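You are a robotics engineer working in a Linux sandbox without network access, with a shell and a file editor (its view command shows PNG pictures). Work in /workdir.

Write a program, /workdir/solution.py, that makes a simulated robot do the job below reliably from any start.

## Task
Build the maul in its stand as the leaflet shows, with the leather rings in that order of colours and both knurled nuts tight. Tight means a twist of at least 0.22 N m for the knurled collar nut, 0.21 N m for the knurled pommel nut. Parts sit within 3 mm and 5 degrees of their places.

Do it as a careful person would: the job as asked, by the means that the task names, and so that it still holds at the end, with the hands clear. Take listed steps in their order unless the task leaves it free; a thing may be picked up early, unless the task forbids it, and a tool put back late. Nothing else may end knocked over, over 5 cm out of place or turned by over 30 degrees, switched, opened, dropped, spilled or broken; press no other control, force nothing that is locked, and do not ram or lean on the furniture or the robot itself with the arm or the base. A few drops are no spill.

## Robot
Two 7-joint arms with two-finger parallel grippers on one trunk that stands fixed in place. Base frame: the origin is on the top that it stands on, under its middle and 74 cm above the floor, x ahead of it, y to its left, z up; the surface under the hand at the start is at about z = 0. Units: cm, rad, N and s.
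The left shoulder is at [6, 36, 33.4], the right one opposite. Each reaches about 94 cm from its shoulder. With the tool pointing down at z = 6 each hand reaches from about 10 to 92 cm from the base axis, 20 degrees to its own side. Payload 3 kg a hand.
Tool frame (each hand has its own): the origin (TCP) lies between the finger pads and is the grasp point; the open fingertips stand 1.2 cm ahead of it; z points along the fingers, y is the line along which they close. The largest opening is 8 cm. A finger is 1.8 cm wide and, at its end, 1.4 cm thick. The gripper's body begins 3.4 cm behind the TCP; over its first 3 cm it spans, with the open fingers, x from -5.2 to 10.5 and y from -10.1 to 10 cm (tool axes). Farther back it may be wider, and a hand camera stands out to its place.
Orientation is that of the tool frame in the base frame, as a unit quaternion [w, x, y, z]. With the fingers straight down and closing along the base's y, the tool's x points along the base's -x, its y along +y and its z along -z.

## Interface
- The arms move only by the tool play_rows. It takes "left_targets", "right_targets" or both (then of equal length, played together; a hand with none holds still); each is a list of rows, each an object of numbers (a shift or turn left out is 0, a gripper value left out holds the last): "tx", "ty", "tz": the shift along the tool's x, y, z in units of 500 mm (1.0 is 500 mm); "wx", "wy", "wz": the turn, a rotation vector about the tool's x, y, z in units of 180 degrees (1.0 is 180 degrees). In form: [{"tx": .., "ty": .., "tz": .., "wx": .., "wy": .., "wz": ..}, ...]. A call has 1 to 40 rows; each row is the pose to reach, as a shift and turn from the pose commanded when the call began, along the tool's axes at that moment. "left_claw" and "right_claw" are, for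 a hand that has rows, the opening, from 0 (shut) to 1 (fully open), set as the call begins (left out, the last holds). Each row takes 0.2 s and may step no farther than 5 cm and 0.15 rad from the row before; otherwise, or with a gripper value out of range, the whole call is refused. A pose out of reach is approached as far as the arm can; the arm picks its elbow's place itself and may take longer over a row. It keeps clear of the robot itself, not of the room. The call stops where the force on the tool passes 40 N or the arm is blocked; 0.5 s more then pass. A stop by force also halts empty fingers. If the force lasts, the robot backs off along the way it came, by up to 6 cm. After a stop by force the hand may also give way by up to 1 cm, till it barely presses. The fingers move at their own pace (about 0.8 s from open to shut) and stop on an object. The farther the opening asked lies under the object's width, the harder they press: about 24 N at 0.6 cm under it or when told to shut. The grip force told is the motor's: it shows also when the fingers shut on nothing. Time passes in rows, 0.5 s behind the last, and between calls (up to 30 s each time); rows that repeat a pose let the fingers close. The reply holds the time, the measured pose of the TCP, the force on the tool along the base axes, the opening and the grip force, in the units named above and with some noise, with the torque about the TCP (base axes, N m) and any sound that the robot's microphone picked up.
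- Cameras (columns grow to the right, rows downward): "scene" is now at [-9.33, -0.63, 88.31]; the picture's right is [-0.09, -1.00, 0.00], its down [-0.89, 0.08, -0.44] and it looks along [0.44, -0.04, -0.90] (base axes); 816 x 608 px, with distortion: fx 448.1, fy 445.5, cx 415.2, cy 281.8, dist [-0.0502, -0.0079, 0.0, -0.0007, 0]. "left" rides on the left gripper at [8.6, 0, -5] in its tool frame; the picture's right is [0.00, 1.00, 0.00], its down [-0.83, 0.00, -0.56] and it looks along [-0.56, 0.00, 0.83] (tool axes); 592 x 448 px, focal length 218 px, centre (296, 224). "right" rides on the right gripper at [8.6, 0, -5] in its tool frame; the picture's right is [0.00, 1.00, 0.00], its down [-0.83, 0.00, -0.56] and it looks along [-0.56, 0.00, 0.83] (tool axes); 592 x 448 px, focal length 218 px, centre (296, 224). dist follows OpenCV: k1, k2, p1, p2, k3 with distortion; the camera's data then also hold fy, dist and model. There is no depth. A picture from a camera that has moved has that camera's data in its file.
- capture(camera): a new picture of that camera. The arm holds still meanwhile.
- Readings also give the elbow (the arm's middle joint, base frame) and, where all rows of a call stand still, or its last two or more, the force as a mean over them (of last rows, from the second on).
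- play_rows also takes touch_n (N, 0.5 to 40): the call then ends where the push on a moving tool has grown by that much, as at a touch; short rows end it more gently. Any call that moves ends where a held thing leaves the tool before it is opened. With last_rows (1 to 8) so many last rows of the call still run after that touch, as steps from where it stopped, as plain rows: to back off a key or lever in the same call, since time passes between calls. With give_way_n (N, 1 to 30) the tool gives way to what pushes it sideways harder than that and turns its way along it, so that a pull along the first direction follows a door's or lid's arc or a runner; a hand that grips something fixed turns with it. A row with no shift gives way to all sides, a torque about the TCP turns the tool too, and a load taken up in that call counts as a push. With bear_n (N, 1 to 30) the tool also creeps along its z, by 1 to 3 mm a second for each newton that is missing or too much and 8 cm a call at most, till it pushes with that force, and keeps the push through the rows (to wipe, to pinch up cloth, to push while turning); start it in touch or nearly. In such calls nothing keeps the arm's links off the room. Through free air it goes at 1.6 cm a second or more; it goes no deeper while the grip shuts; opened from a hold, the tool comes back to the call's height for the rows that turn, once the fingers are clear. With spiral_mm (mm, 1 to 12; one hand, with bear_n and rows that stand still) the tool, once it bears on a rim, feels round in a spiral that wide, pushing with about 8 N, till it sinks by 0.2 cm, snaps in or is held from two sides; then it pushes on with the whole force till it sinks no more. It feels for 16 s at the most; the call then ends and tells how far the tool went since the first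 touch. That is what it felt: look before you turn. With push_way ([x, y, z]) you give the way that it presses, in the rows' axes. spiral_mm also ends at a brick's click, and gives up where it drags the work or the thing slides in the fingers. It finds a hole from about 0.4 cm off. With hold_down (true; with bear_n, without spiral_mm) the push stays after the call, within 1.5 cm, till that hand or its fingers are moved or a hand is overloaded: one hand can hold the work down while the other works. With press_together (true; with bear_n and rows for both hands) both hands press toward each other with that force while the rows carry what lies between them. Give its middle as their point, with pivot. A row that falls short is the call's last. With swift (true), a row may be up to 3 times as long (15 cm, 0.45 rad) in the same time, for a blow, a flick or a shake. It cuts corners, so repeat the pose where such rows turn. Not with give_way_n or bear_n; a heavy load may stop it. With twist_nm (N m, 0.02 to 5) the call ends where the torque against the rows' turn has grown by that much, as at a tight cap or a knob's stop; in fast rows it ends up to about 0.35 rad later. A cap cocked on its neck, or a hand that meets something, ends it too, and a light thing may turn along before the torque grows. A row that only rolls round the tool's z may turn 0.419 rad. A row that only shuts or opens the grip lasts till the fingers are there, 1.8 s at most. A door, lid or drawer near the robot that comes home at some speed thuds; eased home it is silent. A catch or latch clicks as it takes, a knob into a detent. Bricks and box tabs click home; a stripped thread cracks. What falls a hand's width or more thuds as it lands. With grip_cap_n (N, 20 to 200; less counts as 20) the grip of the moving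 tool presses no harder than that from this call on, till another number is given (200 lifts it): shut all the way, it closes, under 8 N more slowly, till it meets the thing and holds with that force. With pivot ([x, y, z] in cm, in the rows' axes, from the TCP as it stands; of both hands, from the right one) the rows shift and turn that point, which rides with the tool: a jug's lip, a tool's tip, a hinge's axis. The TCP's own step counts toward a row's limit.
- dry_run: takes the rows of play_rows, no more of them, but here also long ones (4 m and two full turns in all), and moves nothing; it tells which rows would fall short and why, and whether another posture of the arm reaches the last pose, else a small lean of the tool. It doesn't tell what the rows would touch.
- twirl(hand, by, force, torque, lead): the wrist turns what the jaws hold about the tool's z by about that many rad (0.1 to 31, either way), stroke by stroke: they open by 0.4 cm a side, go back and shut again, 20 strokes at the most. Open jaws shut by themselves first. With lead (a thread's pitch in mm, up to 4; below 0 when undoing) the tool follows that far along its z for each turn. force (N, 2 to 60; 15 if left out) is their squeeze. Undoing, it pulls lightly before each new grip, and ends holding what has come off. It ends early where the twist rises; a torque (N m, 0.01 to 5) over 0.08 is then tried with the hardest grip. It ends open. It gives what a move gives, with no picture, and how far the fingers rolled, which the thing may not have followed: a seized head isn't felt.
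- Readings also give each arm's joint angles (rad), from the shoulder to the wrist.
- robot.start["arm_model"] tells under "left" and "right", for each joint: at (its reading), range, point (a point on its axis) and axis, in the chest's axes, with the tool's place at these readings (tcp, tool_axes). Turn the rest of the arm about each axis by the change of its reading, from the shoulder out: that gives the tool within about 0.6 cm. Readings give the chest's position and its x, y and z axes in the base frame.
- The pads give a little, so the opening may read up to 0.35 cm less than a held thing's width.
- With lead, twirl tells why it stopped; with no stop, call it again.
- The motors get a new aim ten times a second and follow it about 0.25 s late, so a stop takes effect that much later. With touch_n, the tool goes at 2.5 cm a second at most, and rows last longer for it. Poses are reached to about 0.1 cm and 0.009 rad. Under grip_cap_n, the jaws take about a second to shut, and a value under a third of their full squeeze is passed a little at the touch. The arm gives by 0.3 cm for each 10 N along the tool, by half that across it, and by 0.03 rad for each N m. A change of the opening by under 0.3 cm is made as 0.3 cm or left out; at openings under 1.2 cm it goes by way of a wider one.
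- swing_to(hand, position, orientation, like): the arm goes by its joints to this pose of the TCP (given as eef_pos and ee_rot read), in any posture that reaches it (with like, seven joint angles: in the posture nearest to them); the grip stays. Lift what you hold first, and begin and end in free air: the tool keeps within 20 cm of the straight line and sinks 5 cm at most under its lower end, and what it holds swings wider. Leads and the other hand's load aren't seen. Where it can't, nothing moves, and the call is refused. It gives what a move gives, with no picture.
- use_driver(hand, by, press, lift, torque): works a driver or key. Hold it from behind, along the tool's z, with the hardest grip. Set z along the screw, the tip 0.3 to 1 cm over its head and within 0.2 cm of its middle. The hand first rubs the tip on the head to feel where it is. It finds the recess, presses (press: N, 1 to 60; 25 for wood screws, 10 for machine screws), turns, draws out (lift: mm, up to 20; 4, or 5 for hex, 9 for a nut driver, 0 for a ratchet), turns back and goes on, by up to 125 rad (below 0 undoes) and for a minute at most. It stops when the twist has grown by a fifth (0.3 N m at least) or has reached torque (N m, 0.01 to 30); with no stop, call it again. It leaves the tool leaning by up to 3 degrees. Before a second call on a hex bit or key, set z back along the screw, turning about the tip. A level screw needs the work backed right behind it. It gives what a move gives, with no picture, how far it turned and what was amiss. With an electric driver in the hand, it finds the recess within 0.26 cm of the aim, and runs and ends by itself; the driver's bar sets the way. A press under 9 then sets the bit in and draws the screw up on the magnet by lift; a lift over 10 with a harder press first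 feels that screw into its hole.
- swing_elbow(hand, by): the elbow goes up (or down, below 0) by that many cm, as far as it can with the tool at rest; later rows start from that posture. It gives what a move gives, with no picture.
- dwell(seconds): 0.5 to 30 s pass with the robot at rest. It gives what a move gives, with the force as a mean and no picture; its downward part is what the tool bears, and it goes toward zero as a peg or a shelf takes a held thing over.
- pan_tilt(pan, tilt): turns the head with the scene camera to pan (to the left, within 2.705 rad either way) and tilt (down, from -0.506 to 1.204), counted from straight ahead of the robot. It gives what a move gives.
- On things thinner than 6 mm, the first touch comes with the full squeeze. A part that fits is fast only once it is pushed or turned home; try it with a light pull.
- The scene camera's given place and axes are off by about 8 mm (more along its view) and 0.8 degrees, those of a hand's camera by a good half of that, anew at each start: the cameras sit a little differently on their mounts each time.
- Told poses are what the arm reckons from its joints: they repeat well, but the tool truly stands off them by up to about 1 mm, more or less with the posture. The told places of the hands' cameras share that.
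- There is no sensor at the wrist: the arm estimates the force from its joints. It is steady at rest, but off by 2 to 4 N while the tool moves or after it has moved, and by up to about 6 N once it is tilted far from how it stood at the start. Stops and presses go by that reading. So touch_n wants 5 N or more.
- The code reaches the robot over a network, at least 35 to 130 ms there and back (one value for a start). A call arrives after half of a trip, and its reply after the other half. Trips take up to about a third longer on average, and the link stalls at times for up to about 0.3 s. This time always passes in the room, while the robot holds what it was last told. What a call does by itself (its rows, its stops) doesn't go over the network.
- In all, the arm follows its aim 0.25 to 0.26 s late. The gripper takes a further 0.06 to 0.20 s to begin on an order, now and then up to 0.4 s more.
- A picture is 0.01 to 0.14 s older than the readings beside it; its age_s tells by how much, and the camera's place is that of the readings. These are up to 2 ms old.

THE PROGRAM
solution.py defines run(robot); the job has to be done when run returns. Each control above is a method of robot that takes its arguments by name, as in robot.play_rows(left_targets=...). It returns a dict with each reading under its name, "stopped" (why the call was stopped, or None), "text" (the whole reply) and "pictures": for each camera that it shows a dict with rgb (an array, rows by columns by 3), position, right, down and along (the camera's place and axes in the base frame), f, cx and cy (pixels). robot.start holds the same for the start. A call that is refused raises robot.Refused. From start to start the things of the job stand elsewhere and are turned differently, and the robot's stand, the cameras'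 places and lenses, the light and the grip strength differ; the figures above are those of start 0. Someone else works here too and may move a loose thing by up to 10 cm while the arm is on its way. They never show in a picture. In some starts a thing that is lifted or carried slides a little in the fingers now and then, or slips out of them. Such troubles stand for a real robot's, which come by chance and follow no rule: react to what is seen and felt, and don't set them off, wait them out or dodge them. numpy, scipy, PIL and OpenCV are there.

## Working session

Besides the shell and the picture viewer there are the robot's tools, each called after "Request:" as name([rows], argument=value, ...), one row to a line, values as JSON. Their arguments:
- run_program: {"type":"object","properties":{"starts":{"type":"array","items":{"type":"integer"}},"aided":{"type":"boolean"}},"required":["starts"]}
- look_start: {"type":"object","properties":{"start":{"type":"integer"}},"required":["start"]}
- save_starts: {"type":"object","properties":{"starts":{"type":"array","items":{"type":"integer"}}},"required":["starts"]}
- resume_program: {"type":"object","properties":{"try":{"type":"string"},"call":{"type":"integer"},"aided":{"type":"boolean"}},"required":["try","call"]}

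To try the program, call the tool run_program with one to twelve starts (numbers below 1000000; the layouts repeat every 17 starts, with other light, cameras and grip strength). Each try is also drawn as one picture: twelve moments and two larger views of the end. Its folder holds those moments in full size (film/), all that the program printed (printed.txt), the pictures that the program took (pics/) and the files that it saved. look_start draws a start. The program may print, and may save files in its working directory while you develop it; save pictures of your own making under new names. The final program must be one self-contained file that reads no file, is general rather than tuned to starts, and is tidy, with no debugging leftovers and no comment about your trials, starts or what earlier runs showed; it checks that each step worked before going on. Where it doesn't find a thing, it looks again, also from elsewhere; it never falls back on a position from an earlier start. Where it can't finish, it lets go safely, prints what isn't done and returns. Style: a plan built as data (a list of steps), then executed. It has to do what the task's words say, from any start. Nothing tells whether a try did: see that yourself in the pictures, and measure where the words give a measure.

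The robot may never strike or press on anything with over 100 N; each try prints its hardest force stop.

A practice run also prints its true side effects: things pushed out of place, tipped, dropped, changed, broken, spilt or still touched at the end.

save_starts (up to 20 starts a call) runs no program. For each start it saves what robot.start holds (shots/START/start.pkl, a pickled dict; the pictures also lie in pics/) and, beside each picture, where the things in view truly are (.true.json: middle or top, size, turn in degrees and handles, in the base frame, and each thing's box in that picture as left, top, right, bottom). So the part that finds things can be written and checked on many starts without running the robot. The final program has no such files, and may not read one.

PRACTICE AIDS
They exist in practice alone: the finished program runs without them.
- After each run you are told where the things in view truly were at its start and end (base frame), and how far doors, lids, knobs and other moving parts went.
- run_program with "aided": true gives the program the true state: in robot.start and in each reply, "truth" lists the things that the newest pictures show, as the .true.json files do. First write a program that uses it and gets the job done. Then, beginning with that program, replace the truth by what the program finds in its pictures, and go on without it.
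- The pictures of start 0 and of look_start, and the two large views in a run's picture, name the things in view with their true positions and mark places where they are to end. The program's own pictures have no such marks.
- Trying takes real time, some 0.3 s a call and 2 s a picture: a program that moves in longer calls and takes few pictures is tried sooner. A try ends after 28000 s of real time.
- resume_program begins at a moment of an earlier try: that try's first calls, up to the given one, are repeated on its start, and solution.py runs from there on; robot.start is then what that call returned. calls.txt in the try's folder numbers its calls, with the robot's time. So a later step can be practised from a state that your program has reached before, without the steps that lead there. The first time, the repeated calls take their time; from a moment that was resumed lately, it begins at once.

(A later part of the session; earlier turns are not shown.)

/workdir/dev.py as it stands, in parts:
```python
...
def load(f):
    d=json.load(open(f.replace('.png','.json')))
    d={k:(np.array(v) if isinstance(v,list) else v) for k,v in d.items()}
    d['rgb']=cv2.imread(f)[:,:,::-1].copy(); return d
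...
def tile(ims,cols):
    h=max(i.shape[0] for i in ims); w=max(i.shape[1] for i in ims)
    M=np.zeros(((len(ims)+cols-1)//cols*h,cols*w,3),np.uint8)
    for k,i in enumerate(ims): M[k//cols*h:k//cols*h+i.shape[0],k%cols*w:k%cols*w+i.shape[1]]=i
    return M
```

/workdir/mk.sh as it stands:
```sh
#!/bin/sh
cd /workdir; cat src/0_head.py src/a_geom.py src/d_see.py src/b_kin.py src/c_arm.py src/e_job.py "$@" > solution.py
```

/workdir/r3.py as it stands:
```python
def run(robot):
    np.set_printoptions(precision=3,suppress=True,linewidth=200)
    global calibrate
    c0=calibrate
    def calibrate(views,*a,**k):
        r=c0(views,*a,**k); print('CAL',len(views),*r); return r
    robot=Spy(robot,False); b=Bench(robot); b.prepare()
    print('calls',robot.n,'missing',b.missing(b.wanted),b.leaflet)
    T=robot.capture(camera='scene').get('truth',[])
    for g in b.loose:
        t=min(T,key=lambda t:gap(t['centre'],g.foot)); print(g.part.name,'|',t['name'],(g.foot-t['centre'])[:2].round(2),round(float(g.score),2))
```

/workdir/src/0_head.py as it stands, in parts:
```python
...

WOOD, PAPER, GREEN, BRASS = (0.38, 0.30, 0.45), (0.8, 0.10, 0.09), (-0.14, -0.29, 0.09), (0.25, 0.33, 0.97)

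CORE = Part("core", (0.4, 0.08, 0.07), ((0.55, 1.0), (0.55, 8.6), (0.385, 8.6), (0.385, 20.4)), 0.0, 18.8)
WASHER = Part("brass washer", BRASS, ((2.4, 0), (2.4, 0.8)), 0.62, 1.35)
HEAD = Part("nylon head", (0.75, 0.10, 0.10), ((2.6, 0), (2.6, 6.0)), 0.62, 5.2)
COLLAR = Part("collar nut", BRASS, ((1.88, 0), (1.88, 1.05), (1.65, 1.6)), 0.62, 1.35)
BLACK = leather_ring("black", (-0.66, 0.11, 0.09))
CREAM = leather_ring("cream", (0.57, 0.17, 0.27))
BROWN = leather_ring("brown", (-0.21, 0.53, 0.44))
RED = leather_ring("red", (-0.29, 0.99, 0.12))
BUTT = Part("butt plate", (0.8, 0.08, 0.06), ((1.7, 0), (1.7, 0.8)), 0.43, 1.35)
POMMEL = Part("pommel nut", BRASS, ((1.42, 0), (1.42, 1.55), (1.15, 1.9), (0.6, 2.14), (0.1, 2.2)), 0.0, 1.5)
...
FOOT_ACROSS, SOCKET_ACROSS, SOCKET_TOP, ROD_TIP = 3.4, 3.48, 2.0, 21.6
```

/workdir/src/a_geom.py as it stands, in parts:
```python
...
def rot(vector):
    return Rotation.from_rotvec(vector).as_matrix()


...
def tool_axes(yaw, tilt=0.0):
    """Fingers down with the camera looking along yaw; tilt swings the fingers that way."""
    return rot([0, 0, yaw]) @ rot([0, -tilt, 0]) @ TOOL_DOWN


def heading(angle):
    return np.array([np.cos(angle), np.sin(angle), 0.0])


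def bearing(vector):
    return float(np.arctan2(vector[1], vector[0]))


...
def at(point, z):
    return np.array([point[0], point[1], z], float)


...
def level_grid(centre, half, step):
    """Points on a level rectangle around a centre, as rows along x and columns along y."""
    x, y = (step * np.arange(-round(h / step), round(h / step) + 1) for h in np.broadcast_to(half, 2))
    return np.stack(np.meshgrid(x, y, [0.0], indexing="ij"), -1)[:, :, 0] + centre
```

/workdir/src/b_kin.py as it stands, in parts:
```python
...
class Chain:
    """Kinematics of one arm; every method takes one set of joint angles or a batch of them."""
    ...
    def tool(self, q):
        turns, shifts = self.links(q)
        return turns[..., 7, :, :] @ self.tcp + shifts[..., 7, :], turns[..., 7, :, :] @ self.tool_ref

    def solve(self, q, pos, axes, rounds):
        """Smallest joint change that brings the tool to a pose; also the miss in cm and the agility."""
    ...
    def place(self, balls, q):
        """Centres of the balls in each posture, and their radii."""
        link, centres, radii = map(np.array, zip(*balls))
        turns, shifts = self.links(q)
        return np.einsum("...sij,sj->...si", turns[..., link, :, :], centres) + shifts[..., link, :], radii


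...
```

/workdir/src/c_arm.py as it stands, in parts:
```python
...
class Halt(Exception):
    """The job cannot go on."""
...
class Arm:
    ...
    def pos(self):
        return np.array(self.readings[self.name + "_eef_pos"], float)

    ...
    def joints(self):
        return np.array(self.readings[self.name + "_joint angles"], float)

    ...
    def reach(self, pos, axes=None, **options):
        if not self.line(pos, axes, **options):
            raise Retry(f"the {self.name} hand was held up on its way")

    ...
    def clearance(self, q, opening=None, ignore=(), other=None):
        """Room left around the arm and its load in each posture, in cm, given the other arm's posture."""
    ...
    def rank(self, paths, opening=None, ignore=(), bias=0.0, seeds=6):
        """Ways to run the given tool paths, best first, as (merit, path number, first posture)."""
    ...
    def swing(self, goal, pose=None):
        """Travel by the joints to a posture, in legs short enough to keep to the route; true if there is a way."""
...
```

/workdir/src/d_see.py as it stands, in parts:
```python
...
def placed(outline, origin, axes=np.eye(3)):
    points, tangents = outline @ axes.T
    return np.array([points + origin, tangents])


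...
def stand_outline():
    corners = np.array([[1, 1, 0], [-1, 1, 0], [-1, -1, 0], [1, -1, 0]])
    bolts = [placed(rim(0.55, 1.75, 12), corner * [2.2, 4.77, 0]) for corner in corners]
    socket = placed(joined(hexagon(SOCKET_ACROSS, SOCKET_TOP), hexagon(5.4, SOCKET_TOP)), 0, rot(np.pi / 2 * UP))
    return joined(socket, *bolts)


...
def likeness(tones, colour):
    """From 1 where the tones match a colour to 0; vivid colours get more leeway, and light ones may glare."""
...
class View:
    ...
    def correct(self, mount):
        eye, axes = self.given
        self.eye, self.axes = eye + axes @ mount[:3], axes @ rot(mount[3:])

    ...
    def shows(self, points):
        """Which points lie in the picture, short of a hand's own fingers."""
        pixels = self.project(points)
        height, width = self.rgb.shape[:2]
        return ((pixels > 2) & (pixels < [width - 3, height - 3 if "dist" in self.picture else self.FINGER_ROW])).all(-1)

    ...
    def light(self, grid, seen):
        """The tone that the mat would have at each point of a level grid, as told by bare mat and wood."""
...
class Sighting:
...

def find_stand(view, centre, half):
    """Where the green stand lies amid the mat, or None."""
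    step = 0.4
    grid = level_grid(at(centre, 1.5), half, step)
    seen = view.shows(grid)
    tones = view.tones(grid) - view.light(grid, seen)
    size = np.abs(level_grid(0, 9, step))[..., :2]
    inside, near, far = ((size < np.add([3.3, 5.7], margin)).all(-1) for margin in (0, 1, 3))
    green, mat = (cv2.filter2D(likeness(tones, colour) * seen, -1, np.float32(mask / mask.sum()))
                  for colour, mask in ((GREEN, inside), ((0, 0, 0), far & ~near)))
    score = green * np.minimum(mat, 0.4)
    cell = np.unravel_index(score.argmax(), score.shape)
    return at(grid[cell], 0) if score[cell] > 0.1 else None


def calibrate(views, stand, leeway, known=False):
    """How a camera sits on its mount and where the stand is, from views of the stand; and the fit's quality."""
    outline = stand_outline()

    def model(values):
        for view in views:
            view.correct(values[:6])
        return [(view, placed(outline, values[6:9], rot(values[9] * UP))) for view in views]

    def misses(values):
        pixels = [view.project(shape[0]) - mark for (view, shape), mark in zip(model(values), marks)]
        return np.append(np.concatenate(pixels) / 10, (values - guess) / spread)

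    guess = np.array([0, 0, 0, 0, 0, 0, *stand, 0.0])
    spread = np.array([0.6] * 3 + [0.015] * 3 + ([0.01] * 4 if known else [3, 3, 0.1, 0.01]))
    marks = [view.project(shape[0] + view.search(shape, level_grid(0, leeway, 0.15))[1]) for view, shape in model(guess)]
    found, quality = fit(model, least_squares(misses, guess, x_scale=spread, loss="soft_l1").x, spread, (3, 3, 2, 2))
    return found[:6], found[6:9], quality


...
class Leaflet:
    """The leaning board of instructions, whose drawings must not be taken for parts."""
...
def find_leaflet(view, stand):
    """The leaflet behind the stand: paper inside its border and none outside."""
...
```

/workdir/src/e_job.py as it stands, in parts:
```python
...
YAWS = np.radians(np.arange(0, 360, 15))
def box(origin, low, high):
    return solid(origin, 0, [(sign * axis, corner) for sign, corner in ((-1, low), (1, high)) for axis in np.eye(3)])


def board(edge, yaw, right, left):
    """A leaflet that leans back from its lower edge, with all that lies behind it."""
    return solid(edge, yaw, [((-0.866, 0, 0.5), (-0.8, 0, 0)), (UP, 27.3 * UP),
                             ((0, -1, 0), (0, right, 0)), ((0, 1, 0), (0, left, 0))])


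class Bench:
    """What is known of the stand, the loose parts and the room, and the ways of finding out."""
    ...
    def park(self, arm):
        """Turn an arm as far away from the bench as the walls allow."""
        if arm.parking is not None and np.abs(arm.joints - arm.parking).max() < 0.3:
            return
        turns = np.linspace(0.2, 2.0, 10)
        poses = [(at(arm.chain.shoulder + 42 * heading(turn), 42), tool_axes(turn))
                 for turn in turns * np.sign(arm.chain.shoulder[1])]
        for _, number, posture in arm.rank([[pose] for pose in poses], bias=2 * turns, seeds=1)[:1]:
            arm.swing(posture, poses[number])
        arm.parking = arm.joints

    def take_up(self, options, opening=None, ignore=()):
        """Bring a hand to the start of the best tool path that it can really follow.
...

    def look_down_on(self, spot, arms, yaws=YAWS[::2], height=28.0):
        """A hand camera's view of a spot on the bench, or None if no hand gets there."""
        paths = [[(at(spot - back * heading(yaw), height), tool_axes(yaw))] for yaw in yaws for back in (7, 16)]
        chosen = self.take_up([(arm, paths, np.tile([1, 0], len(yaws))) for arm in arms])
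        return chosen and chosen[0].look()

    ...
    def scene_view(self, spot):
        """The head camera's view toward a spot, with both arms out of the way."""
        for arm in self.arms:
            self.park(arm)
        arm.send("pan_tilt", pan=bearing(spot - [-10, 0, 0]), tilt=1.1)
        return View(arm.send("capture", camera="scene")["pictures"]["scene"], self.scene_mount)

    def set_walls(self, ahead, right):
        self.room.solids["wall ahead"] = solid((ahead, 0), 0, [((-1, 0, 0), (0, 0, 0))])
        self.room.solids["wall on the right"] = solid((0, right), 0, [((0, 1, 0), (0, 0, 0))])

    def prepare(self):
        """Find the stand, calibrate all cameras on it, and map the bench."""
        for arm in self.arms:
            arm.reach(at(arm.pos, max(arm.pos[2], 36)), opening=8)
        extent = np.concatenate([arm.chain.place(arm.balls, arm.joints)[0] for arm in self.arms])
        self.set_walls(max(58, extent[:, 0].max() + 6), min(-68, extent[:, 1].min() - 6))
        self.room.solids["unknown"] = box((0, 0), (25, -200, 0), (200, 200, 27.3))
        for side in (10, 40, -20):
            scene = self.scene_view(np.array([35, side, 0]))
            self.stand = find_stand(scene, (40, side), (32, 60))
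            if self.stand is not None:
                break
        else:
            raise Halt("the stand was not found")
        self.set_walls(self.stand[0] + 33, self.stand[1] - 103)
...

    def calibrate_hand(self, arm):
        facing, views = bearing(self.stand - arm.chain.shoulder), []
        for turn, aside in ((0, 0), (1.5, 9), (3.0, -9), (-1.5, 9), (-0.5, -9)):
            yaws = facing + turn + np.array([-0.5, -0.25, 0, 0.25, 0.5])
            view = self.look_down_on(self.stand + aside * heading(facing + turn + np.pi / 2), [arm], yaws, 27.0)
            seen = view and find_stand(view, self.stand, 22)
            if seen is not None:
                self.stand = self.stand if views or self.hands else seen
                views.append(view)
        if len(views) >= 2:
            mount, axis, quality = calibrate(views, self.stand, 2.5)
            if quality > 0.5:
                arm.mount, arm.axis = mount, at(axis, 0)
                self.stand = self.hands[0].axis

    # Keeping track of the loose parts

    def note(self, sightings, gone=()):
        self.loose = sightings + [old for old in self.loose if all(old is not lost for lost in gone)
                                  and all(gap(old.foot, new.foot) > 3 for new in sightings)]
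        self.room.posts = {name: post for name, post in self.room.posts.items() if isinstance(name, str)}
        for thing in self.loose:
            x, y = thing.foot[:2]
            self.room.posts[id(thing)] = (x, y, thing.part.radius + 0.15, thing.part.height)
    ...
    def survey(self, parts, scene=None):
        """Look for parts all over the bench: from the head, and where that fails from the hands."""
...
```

```bash
cd /workdir && python3 - <<'EOF'
s=open('src/d_see.py').read()
a=s.index('def find_stand'); b=s.index('def calibrate')
s=s[:a]+'''def find_stand(view, centre, half):
    """Where the stand is: all green, with mat and no paper around it; or None."""
    step = 0.4
    grid = level_grid(at(centre, 1.5), half, step)
    seen = view.shows(grid)
    tones = view.tones(grid) - view.light(grid, seen)
    size = np.abs(level_grid(0, 9, step))[..., :2]
    inside, near, far = ((size < np.add([3.3, 5.7], margin)).all(-1) for margin in (0, 1, 3))

    def share(image, mask):
        return cv2.filter2D(np.float32(image * seen), -1, np.float32(mask / mask.sum()))

    green = np.clip(-10 * tones[..., 1] - 0.6, 0, 1)
    score = share(green, inside) - share(green + likeness(tones, PAPER), far & ~near)
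    score *= np.minimum(2.5 * share(likeness(tones, (0, 0, 0)), far & ~near), 1)
    cell = np.unravel_index(score.argmax(), score.shape)
    return at(grid[cell], 0) if score[cell] > 0.45 else None


'''+s[b:]
s=s.replace('''    """How a camera sits on its mount and where the stand is, from views of the stand; and the fit's quality."""''','''    """How a camera sits on its mount and where the stand is, or None if the views do not bear the stand out."""''')
s=s.replace("    return found[:6], found[6:9], quality\n","    return (found[:6], at(found[6:8], 0)) if quality > (0.75 if known else 0.9) else None\n")
open('src/d_see.py','w').write(s)
s=open('src/0_head.py').read()
s=s.replace("WOOD, PAPER, GREEN, BRASS = (0.38, 0.30, 0.45), (0.8, 0.10, 0.09), (-0.14, -0.29, 0.09),","WOOD, PAPER, BRASS = (0.38, 0.30, 0.45), (0.8, 0.10, 0.09),")
open('src/0_head.py','w').write(s)
s=open('src/e_job.py').read()
a=s.index('        turns = np.linspace(0.2'); b=s.index('        arm.parking = arm.joints')
s=s[:a]+'''        places = [(turn * np.sign(arm.chain.shoulder[1]), reach) for turn in np.linspace(0, 2, 9) for reach in (42, 58)]
        poses = [(at(arm.chain.shoulder + reach * heading(turn), 42), tool_axes(turn)) for turn, reach in places]
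        bias = np.abs(places) @ [2, 0.05]
        for _, number, posture in arm.rank([[pose] for pose in poses], bias=bias, seeds=1)[:4]:
            if arm.swing(posture, poses[number]):
                break
'''+s[b:]
a=s.index('        self.room.solids["unknown"] = box((0, 0), (25'); b=s.index('    # Keeping track')
s=s[:a]+'''        self.room.solids["unseen parts"] = box((0, 0), (-10, -200, 0), (200, 200, 22))
        self.room.solids["leaflet"] = box((0, 0), (46, -200, 0), (200, 200, 27.3))
        for side in (10, 40, -20):
            spot = np.array([32.0, side, 0])
            seen = find_stand(self.scene_view(spot), spot, (25, 60))
            self.calibrate_hand(self.arms[0], spot if seen is None else seen)
            if self.hands:
                break
        else:
            raise Halt("the stand was not found")
        self.stand = self.arms[0].axis
        self.set_walls(self.stand[0] + 36.5, self.stand[1] - 109)
        self.room.solids["stand"] = box(self.stand, (-3.4, -5.8, 0), (3.4, 5.8, SOCKET_TOP))
        self.room.solids["next leaflet"] = board(self.stand + [14.5, 0, 0], 0, -200, -52)
        self.arms[1].parking = None
        self.calibrate_hand(self.arms[1], self.stand)
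        scene = self.scene_view(self.stand)
        self.scene_mount = (calibrate([scene], self.stand, 8.0, known=True) or [self.scene_mount])[0]
        scene.correct(self.scene_mount)
        self.leaflet = find_leaflet(scene, self.stand)
        if self.leaflet is None:
            raise Halt("the leaflet was not found")
        self.room.solids["leaflet"] = board(self.leaflet.edge, self.leaflet.yaw, -22, 22)
        self.survey(self.wanted, scene)
        del self.room.solids["unseen parts"]

    @property
    def hands(self):
        """The arms whose cameras are calibrated."""
        return [arm for arm in self.arms if arm.axis is not None]

    def calibrate_hand(self, arm, guess):
        """View the stand from all sides; its place and the camera's mount both follow from the views."""
        facing, views = bearing(guess - arm.chain.shoulder), []
        for turn, aside in ((0, 0), (1.5, 9), (3.0, -9), (-1.5, 9), (-0.5, -9)):
            yaws = facing + turn + np.array([-0.5, -0.25, 0, 0.25, 0.5])
            view = self.look_down_on(guess + aside * heading(facing + turn + np.pi / 2), [arm], yaws)
            if view and not views:
                guess = find_stand(view, guess, 22)
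                if guess is None:
                    return
            if view and view.shows(placed(stand_outline(), guess)[0]).all():
                views.append(view)
        if len(views) >= 2:
            arm.mount, arm.axis = calibrate(views, guess, 2.5) or (arm.mount, None)

'''+s[b:]
s=s.replace("yaws=YAWS[::2], height=28.0):","yaws=YAWS[::2]):").replace("at(spot - back * heading(yaw), height)","at(spot - back * heading(yaw), 27.5)")
open('src/e_job.py','w').write(s)
EOF
sed -i "s/print('CAL',len(views),\*r)/print('CAL',len(views),r)/; s/    for g in b.loose:/    E=[]\n    for g in b.loose:/; s/; print(g.part.name,'|'.*/; E.append((gap(g.foot,t['centre']),g.part.name,t['name'],float(g.score)))\n    print('n',len(E),'worst',max(E),'low',min(e[3] for e in E),'wrong',[e for e in E if e[1] not in e[2]])/" r3.py; sh mk.sh devlib.py r3.py; tail -8 r3.py
```

```text
        r=c0(views,*a,**k); print('CAL',len(views),r); return r
    robot=Spy(robot,False); b=Bench(robot); b.prepare()
    print('calls',robot.n,'missing',b.missing(b.wanted),b.leaflet)
    T=robot.capture(camera='scene').get('truth',[])
    E=[]
    for g in b.loose:
        t=min(T,key=lambda t:gap(t['centre'],g.foot)); E.append((gap(g.foot,t['centre']),g.part.name,t['name'],float(g.score)))
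    print('n',len(E),'worst',max(E),'low',min(e[3] for e in E),'wrong',[e for e in E if e[1] not in e[2]])
```

Request:
run_program(starts=[16,33,14], aided=true)

```text
start 16: the program ran to its end; ended at 74 s after 46 calls; force stops 0; side effects: none; picture: runs/038_start16/film.png
truly, at the start (base frame, cm): maul core middle [25.0, 52.8, 10.2], turned -45.0 degrees; wide brass washer middle [35.3, 70.4, 0.4], turned 66.0 degrees; nylon head middle [10.7, 63.7, 3.0], turned -74.0 degrees; black leather ring middle [39.4, 23.4, 0.5], turned 54.0 degrees; cream leather ring middle [37.9, 6.4, 0.5], turned 169.0 degrees; brown leather ring middle [27.2, 39.6, 0.5], turned -50.0 degrees; brown leather ring middle [41.9, 17.0, 0.5], turned -24.0 degrees; red leather ring middle [18.8, 48.1, 0.5], turned 73.0 degrees; brown leather ring middle [41.7, 50.8, 0.5], turned -127.0 degrees; brown leather ring middle [30.5, 28.3, 0.5], turned -105.0 degrees; cream leather ring middle [57.6, 14.8, 0.5], turned -126.0 degrees; black leather ring middle [13.6, 19.4, 0.5], turned 3.0 degrees; butt plate middle [38.5, 60.5, 0.4], turned 2.0 degrees; knurled collar nut middle [39.4, 32.7, 0.8], turned -146.0 degrees; knurled pommel nut middle [42.8, 70.7, 1.1], turned 150.0 degrees; letter m type middle [43.0, -9.5, 1.3], turned -90.0 degrees
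truly, at the end (base frame, cm): maul core middle [25.0, 52.8, 10.2], turned -45.0 degrees; wide brass washer middle [35.3, 70.4, 0.4], turned 66.0 degrees; nylon head middle [10.7, 63.7, 3.0], turned -74.0 degrees; black leather ring middle [39.4, 23.4, 0.5], turned 54.0 degrees; cream leather ring middle [37.9, 6.4, 0.5], turned 169.0 degrees; brown leather ring middle [27.2, 39.6, 0.5], turned -50.0 degrees; brown leather ring middle [41.9, 17.0, 0.5], turned -24.0 degrees; red leather ring middle [18.8, 48.1, 0.5], turned 73.0 degrees; brown leather ring middle [41.7, 50.8, 0.5], turned -127.0 degrees; brown leather ring middle [30.5, 28.3, 0.5], turned -105.0 degrees; cream leather ring middle [57.6, 14.8, 0.5], turned -126.0 degrees; black leather ring middle [13.6, 19.4, 0.5], turned 3.0 degrees; butt plate middle [38.5, 60.5, 0.4], turned 2.0 degrees; knurled collar nut middle [39.4, 32.7, 0.8], turned -146.0 degrees; knurled pommel nut middle [42.8, 70.7, 1.1], turned 150.0 degrees; maul leaflet middle [56.9, 45.5, 13.3], turned -85.0 degrees
CAL 3 (array([-0.168, -0.558,  0.111, -0.001,  0.004,  0.006]), array([36.019, 44.559,  0.   ]))
CAL 3 (array([ 0.549,  0.999, -0.531,  0.02 , -0.016, -0.011]), array([36.046, 44.62 ,  0.   ]))
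CAL 1 (array([-0.225, -0.205,  0.114,  0.014, -0.009, -0.005]), array([36.019, 44.559,  0.   ]))
calls 45 missing set() Leaflet(edge=array([47.619, 44.959,  0.   ]), yaw=np.float64(0.10000000000000003))
n 16 worst (25.028281133518643, 'black leather ring', 'black leather ring', 0.6138489842414856) low 0.5758834481239319 wrong []

start 33: the program ran to its end; ended at 72 s after 39 calls; force stops 0; side effects: none; picture: runs/038_start33/film.png
truly, at the start (base frame, cm): maul core middle [25.0, 52.8, 10.2], turned -45.0 degrees; wide brass washer middle [35.3, 70.4, 0.4], turned 66.0 degrees; nylon head middle [10.7, 63.7, 3.0], turned -74.0 degrees; black leather ring middle [39.4, 23.4, 0.5], turned 54.0 degrees; cream leather ring middle [37.9, 6.4, 0.5], turned 169.0 degrees; brown leather ring middle [27.2, 39.6, 0.5], turned -50.0 degrees; brown leather ring middle [41.9, 17.0, 0.5], turned -24.0 degrees; red leather ring middle [18.8, 48.1, 0.5], turned 73.0 degrees; brown leather ring middle [41.7, 50.8, 0.5], turned -127.0 degrees; brown leather ring middle [30.5, 28.3, 0.5], turned -105.0 degrees; cream leather ring middle [57.6, 14.8, 0.5], turned -126.0 degrees; black leather ring middle [13.6, 19.4, 0.5], turned 3.0 degrees; butt plate middle [38.5, 60.5, 0.4], turned 2.0 degrees; knurled collar nut middle [39.4, 32.7, 0.8], turned -146.0 degrees; knurled pommel nut middle [42.8, 70.7, 1.1], turned 150.0 degrees; letter m type middle [43.0, -9.5, 1.3], turned -90.0 degrees
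truly, at the end (base frame, cm): maul core middle [25.0, 52.8, 10.2], turned -45.0 degrees; wide brass washer middle [35.3, 70.4, 0.4], turned 66.0 degrees; black leather ring middle [39.4, 23.4, 0.5], turned 54.0 degrees; cream leather ring middle [37.9, 6.4, 0.5], turned 169.0 degrees; brown leather ring middle [41.9, 17.0, 0.5], turned -24.0 degrees; brown leather ring middle [41.7, 50.8, 0.5], turned -127.0 degrees; brown leather ring middle [30.5, 28.3, 0.5], turned -105.0 degrees; cream leather ring middle [57.6, 14.8, 0.5], turned -126.0 degrees; black leather ring middle [13.6, 19.4, 0.5], turned 3.0 degrees; butt plate middle [38.5, 60.5, 0.4], turned 2.0 degrees; knurled collar nut middle [39.4, 32.7, 0.8], turned -146.0 degrees; knurled pommel nut middle [42.8, 70.7, 1.1], turned 150.0 degrees; name stamp leaflet middle [60.4, -29.5, 13.3], turned -90.0 degrees; maul leaflet middle [56.9, 45.5, 13.3], turned -85.0 degrees
CAL 2 (array([-0.217,  0.309, -0.245,  0.002, -0.009, -0.002]), array([35.925, 44.48 ,  0.   ]))
CAL 3 (array([-0.295,  0.17 , -0.297,  0.004,  0.004, -0.012]), array([35.726, 44.55 ,  0.   ]))
CAL 1 (array([-0.182, -0.633,  0.558,  0.02 , -0.001,  0.   ]), array([35.925, 44.48 ,  0.   ]))
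calls 38 missing set() Leaflet(edge=array([47.525, 44.88 ,  0.   ]), yaw=np.float64(0.10000000000000003))
n 15 worst (0.35888718145697146, 'brown leather ring', 'brown leather ring', 0.7908143401145935) low 0.6113751530647278 wrong []

start 14: the program ran to its end; ended at 67 s after 37 calls; force stops 0; side effects: none; picture: runs/038_start14/film.png
truly, at the start (base frame, cm): maul core middle [23.8, 37.4, 10.2], turned 91.0 degrees; wide brass washer middle [40.2, -9.0, 0.4], turned -29.0 degrees; nylon head middle [25.2, 24.6, 3.0], turned -99.0 degrees; black leather ring middle [50.6, -19.0, 0.5], turned 123.0 degrees; cream leather ring middle [13.0, 15.6, 0.5], turned 136.0 degrees; brown leather ring middle [27.2, -12.5, 0.5], turned 123.0 degrees; brown leather ring middle [20.3, -4.1, 0.5], turned 14.0 degrees; red leather ring middle [9.3, 2.2, 0.5], turned -147.0 degrees; brown leather ring middle [20.6, 12.8, 0.5], turned -115.0 degrees; brown leather ring middle [35.6, -2.2, 0.5], turned -164.0 degrees; cream leather ring middle [35.1, -19.0, 0.5], turned 80.0 degrees; black leather ring middle [16.2, -14.2, 0.5], turned 106.0 degrees; butt plate middle [35.8, 37.5, 0.4], turned -129.0 degrees; knurled collar nut middle [36.9, 29.4, 0.8], turned 134.0 degrees; knurled pommel nut middle [37.7, 3.3, 1.1], turned -87.0 degrees; maul leaflet middle [55.5, 6.9, 13.3], turned -88.0 degrees
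truly, at the end (base frame, cm): maul core middle [23.8, 37.4, 10.2], turned 91.0 degrees; wide brass washer middle [40.2, -9.0, 0.4], turned -29.0 degrees; nylon head middle [25.2, 24.6, 3.0], turned -99.0 degrees; black leather ring middle [50.6, -19.0, 0.5], turned 123.0 degrees; cream leather ring middle [13.0, 15.6, 0.5], turned 136.0 degrees; brown leather ring middle [27.2, -12.5, 0.5], turned 123.0 degrees; brown leather ring middle [20.3, -4.1, 0.5], turned 14.0 degrees; red leather ring middle [9.3, 2.2, 0.5], turned -147.0 degrees; brown leather ring middle [20.6, 12.8, 0.5], turned -115.0 degrees; brown leather ring middle [35.6, -2.2, 0.5], turned -164.0 degrees; cream leather ring middle [35.1, -19.0, 0.5], turned 80.0 degrees; black leather ring middle [16.2, -14.2, 0.5], turned 106.0 degrees; butt plate middle [35.8, 37.5, 0.4], turned -129.0 degrees; knurled collar nut middle [36.9, 29.4, 0.8], turned 134.0 degrees; knurled pommel nut middle [37.7, 3.3, 1.1], turned -87.0 degrees
CAL 3 (array([-0.197, -0.33 , -0.856, -0.004, -0.007, -0.   ]), array([31.005,  9.495,  0.   ]))
CAL 5 (array([ 0.03 ,  0.028,  0.392,  0.003, -0.006, -0.002]), array([31.046,  9.475,  0.   ]))
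CAL 1 (array([0.208, 0.081, 0.743, 0.014, 0.017, 0.004]), array([31.005,  9.495,  0.   ]))
calls 36 missing set() Leaflet(edge=array([46.605,  6.695,  0.   ]), yaw=np.float64(0.024999999999999994))
n 15 worst (0.3805272031415857, 'black leather ring', 'black leather ring', 0.7042139768600464) low 0.5611741542816162 wrong []
```

```bash
cd /workdir
cat > fake.py <<'EOF'
import pickle,json,sys,time
for f in ('0_head','a_geom','d_see','b_kin','c_arm','e_job'): exec(open(f'/workdir/src/{f}.py').read())
np.set_printoptions(precision=2,suppress=True,linewidth=200)
PARTS=[CORE,WASHER,HEAD,COLLAR,BLACK,CREAM,BROWN,RED,BUTT,POMMEL]
def kind(name):
    for p in PARTS:
        if p.name in name and 'leaflet' not in name: return p
class Fake:
    class Refused(Exception): pass
    def __init__(s,n):
        s.start=pickle.load(open(f'/workdir/shots/{n}/start.pkl','rb')); s.r=dict(s.start); s.n=0
        s.ch={h:Chain(s.start['arm_model'][h],np.array(s.start['chest position']),np.array(s.start['chest axes'])) for h in('left','right')}
    def set(s,h,q):
        p,A=s.ch[h].tool(q); s.r[h+'_joint angles']=q; s.r[h+'_eef_pos']=p; s.r[h+'_ee_rot']=np.roll(Rotation.from_matrix(A).as_quat(),1); s.n+=1
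        return dict(s.r,stopped=None,text='')
    def swing_to(s,hand,position,orientation,like):
        A=Rotation.from_quat(np.roll(orientation,-1)).as_matrix()
        return s.set(hand,s.ch[hand].solve(np.array([like]),np.array(position),A,5)[0][0])
    def play_rows(s,**a):
        h='left' if 'left_targets' in a else 'right'; q=np.array([s.r[h+'_joint angles']]); p,A=s.ch[h].tool(q[0])
        for r in a[h+'_targets']:
            q=s.ch[h].solve(q,p+A@np.array([r['tx'],r['ty'],r['tz']])*50,A@rot(np.array([r['wx'],r['wy'],r['wz']])*np.pi),4)[0]
        if h+'_claw' in a: s.r[h+'_width']=8*a[h+'_claw']
        return s.set(h,q[0])
    def dry_run(s,**a): return dict(text='every row is in reach')
    def pan_tilt(s,**a): return {}
def layout(n):
    D={}; L=None
    for k in (n,n+17,n+34,510+n,493+n,*[s for s in range(900000,900020) if s%17==n]):
        for c in ('scene','left','right'):
            try: T=json.load(open(f'/workdir/shots/{k}/pics/000_{c}.true.json'))['things']
            except FileNotFoundError: continue
            for t in T:
                if kind(t['name']): D[tuple(np.round(t['centre'][:2]))]=Sighting(kind(t['name']),at(t['centre'],0),.8,np.radians(t['yaw']))
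                if t['name']=='maul leaflet': y=np.radians(t['yaw']+90); L=Leaflet(at(np.array(t['centre'])-9.65*heading(y),0),y)
    return list(D.values()),L
STAND={n:np.array([36,4.5,0.]) for n in range(17)}
STAND.update({2:np.array([31,9.5,0]),8:np.array([36,9.5,0]),9:np.array([26,4.5,0]),11:np.array([36,9.5,0]),12:np.array([36,14.5,0]),14:np.array([31,9.5,0]),15:np.array([36,9.5,0]),16:np.array([36,44.5,0])})
EOF
cat > t20.py <<'EOF'
exec(open('fake.py').read())
for n in (1,9,16,33):
    r=Fake(n); b=Bench(r); S=STAND[n%17]
    for arm in b.arms: arm.reach(at(arm.pos, max(arm.pos[2], 36)), opening=8)
    extent = np.concatenate([arm.chain.place(arm.balls, arm.joints)[0] for arm in b.arms])
    b.set_walls(max(58, extent[:, 0].max() + 6), min(-68, extent[:, 1].min() - 6)); print(extent.max(0))
    b.room.solids["unseen parts"] = box((0, 0), (-10, -200, 0), (200, 200, 22))
    b.room.solids["leaflet"] = box((0, 0), (46, -200, 0), (200, 200, 27.3))
    for a in b.arms: b.park(a); print(a.name,a.pos,a.joints,a.clearance(a.joints[None]))
    arm=b.arms[0]; facing=bearing(S-arm.chain.shoulder)
    for turn, aside in ((0, 0), (1.5, 9), (3.0, -9), (-1.5, 9), (-0.5, -9)):
        yaws = facing + turn + np.array([-0.5, -0.25, 0, 0.25, 0.5]); spot=S + aside * heading(facing + turn + np.pi / 2)
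        paths = [[(at(spot - back * heading(yaw), 27.5), tool_axes(yaw))] for yaw in yaws for back in (7, 16)]
        o=arm.rank(paths); print(turn,len(o),b.take_up([(arm,paths,np.tile([1,0],5))]),arm.pos,arm.joints)
EOF
python3 t20.py
```

```text
[59.71 43.47 69.21]
left [-18.14  88.75  42.  ] [-1.98  0.05 -0.02  1.77  0.    1.31 -0.  ] [12.19]
right [ 46.69 -46.38  42.  ] [-0.28 -0.44  0.03  2.29  0.01  1.29 -0.01] [10.96]
0 44 (<__main__.Arm object at 0x7f54e960f8c0>, np.int64(8)) [29.33  6.64 27.5 ] [ 0.83 -0.46  0.07  2.69  0.04  0.91  0.56]
1.5 35 (<__main__.Arm object at 0x7f54e960f8c0>, np.int64(4)) [24.87  6.98 27.5 ] [ 1.09 -0.57 -0.1   2.77 -0.07  0.93  1.74]
3.0 0 None [24.87  6.98 27.5 ] [ 1.09 -0.57 -0.1   2.77 -0.07  0.93  1.74]
-1.5 0 None [24.87  6.98 27.5 ] [ 1.09 -0.57 -0.1   2.77 -0.07  0.93  1.74]
-0.5 36 (<__main__.Arm object at 0x7f54e960f8c0>, np.int64(0)) [28.96  8.98 27.5 ] [ 0.87 -0.53 -0.01  2.75 -0.    0.92 -0.94]
[56.92 43.47 69.37]
left [-18.15  88.73  42.  ] [-1.98  0.05 -0.02  1.77  0.    1.31 -0.  ] [12.19]
right [ 46.71 -46.4   42.  ] [-0.28 -0.44  0.03  2.29  0.01  1.29 -0.01] [10.12]
0 29 (<__main__.Arm object at 0x7f54e886d590>, np.int64(0)) [25.54 11.48 27.5 ] [ 0.89 -0.69  0.01  2.86  0.01  0.97 -0.61]
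1.5 12 (<__main__.Arm object at 0x7f54e886d590>, np.int64(6)) [16.58  7.67 27.5 ] [ 0.98 -0.76  0.24  2.89  0.2   1.01  1.8 ]
3.0 17 (<__main__.Arm object at 0x7f54e886d590>, np.int64(6)) [38.57  2.74 27.5 ] [ 0.83 -0.17 -0.03  2.42 -0.01  0.89 -3.24]
-1.5 35 (<__main__.Arm object at 0x7f54e886d590>, np.int64(0)) [38.29 -1.78 27.5 ] [ 0.85 -0.08  0.01  2.32  0.    0.9  -2.14]
-0.5 2 (<__main__.Arm object at 0x7f54e886d590>, np.int64(0)) [19.96 10.26 27.5 ] [ 0.2  -1.12  0.86  2.85  0.78  1.32 -1.58]
[60.78 85.75 69.11]
left [-18.15  88.73  42.  ] [-1.98  0.05 -0.02  1.77  0.    1.31 -0.  ] [12.2]
right [ 46.71 -46.4   42.  ] [-0.28 -0.44  0.03  2.29  0.01  1.29 -0.01] [10.94]
0 0 None [-18.15  88.73  42.  ] [-1.98  0.05 -0.02  1.77  0.    1.31 -0.  ]
1.5 7 (<__main__.Arm object at 0x7f54e8c6a060>, np.int64(7)) [34.23 28.29 27.5 ] [-0.39 -0.96  0.67  2.88  0.59  1.17  1.81]
3.0 20 (<__main__.Arm object at 0x7f54e8c6a060>, np.int64(4)) [41.73 54.36 27.5 ] [-0.16 -0.39 -0.32  2.62 -0.15  0.9  -3.36]
-1.5 29 (<__main__.Arm object at 0x7f54e8c6a060>, np.int64(8)) [39.22 52.2  27.5 ] [-0.44 -0.48 -0.01  2.71 -0.01  0.91 -1.17]
-0.5 0 None [39.22 52.2  27.5 ] [-0.44 -0.48 -0.01  2.71 -0.01  0.91 -1.17]
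[55.81 85.75 69.1 ]
left [-18.15  88.74  42.  ] [-1.98  0.05 -0.02  1.77  0.    1.31 -0.  ] [12.19]
right [ 46.71 -46.39  42.  ] [-0.28 -0.44  0.03  2.29  0.01  1.29 -0.01] [9.]
0 0 None [-18.15  88.74  42.  ] [-1.98  0.05 -0.02  1.77  0.    1.31 -0.  ]
1.5 7 (<__main__.Arm object at 0x7f54e8baa9c0>, np.int64(7)) [34.22 28.3  27.5 ] [-0.39 -0.96  0.67  2.88  0.59  1.17  1.81]
3.0 20 (<__main__.Arm object at 0x7f54e8baa9c0>, np.int64(4)) [41.73 54.36 27.5 ] [-0.16 -0.39 -0.32  2.62 -0.15  0.9  -3.36]
-1.5 29 (<__main__.Arm object at 0x7f54e8baa9c0>, np.int64(8)) [39.22 52.2  27.5 ] [-0.44 -0.48 -0.01  2.71 -0.01  0.91 -1.17]
-0.5 0 None [39.22 52.2  27.5 ] [-0.44 -0.48 -0.01  2.71 -0.01  0.91 -1.17]
```

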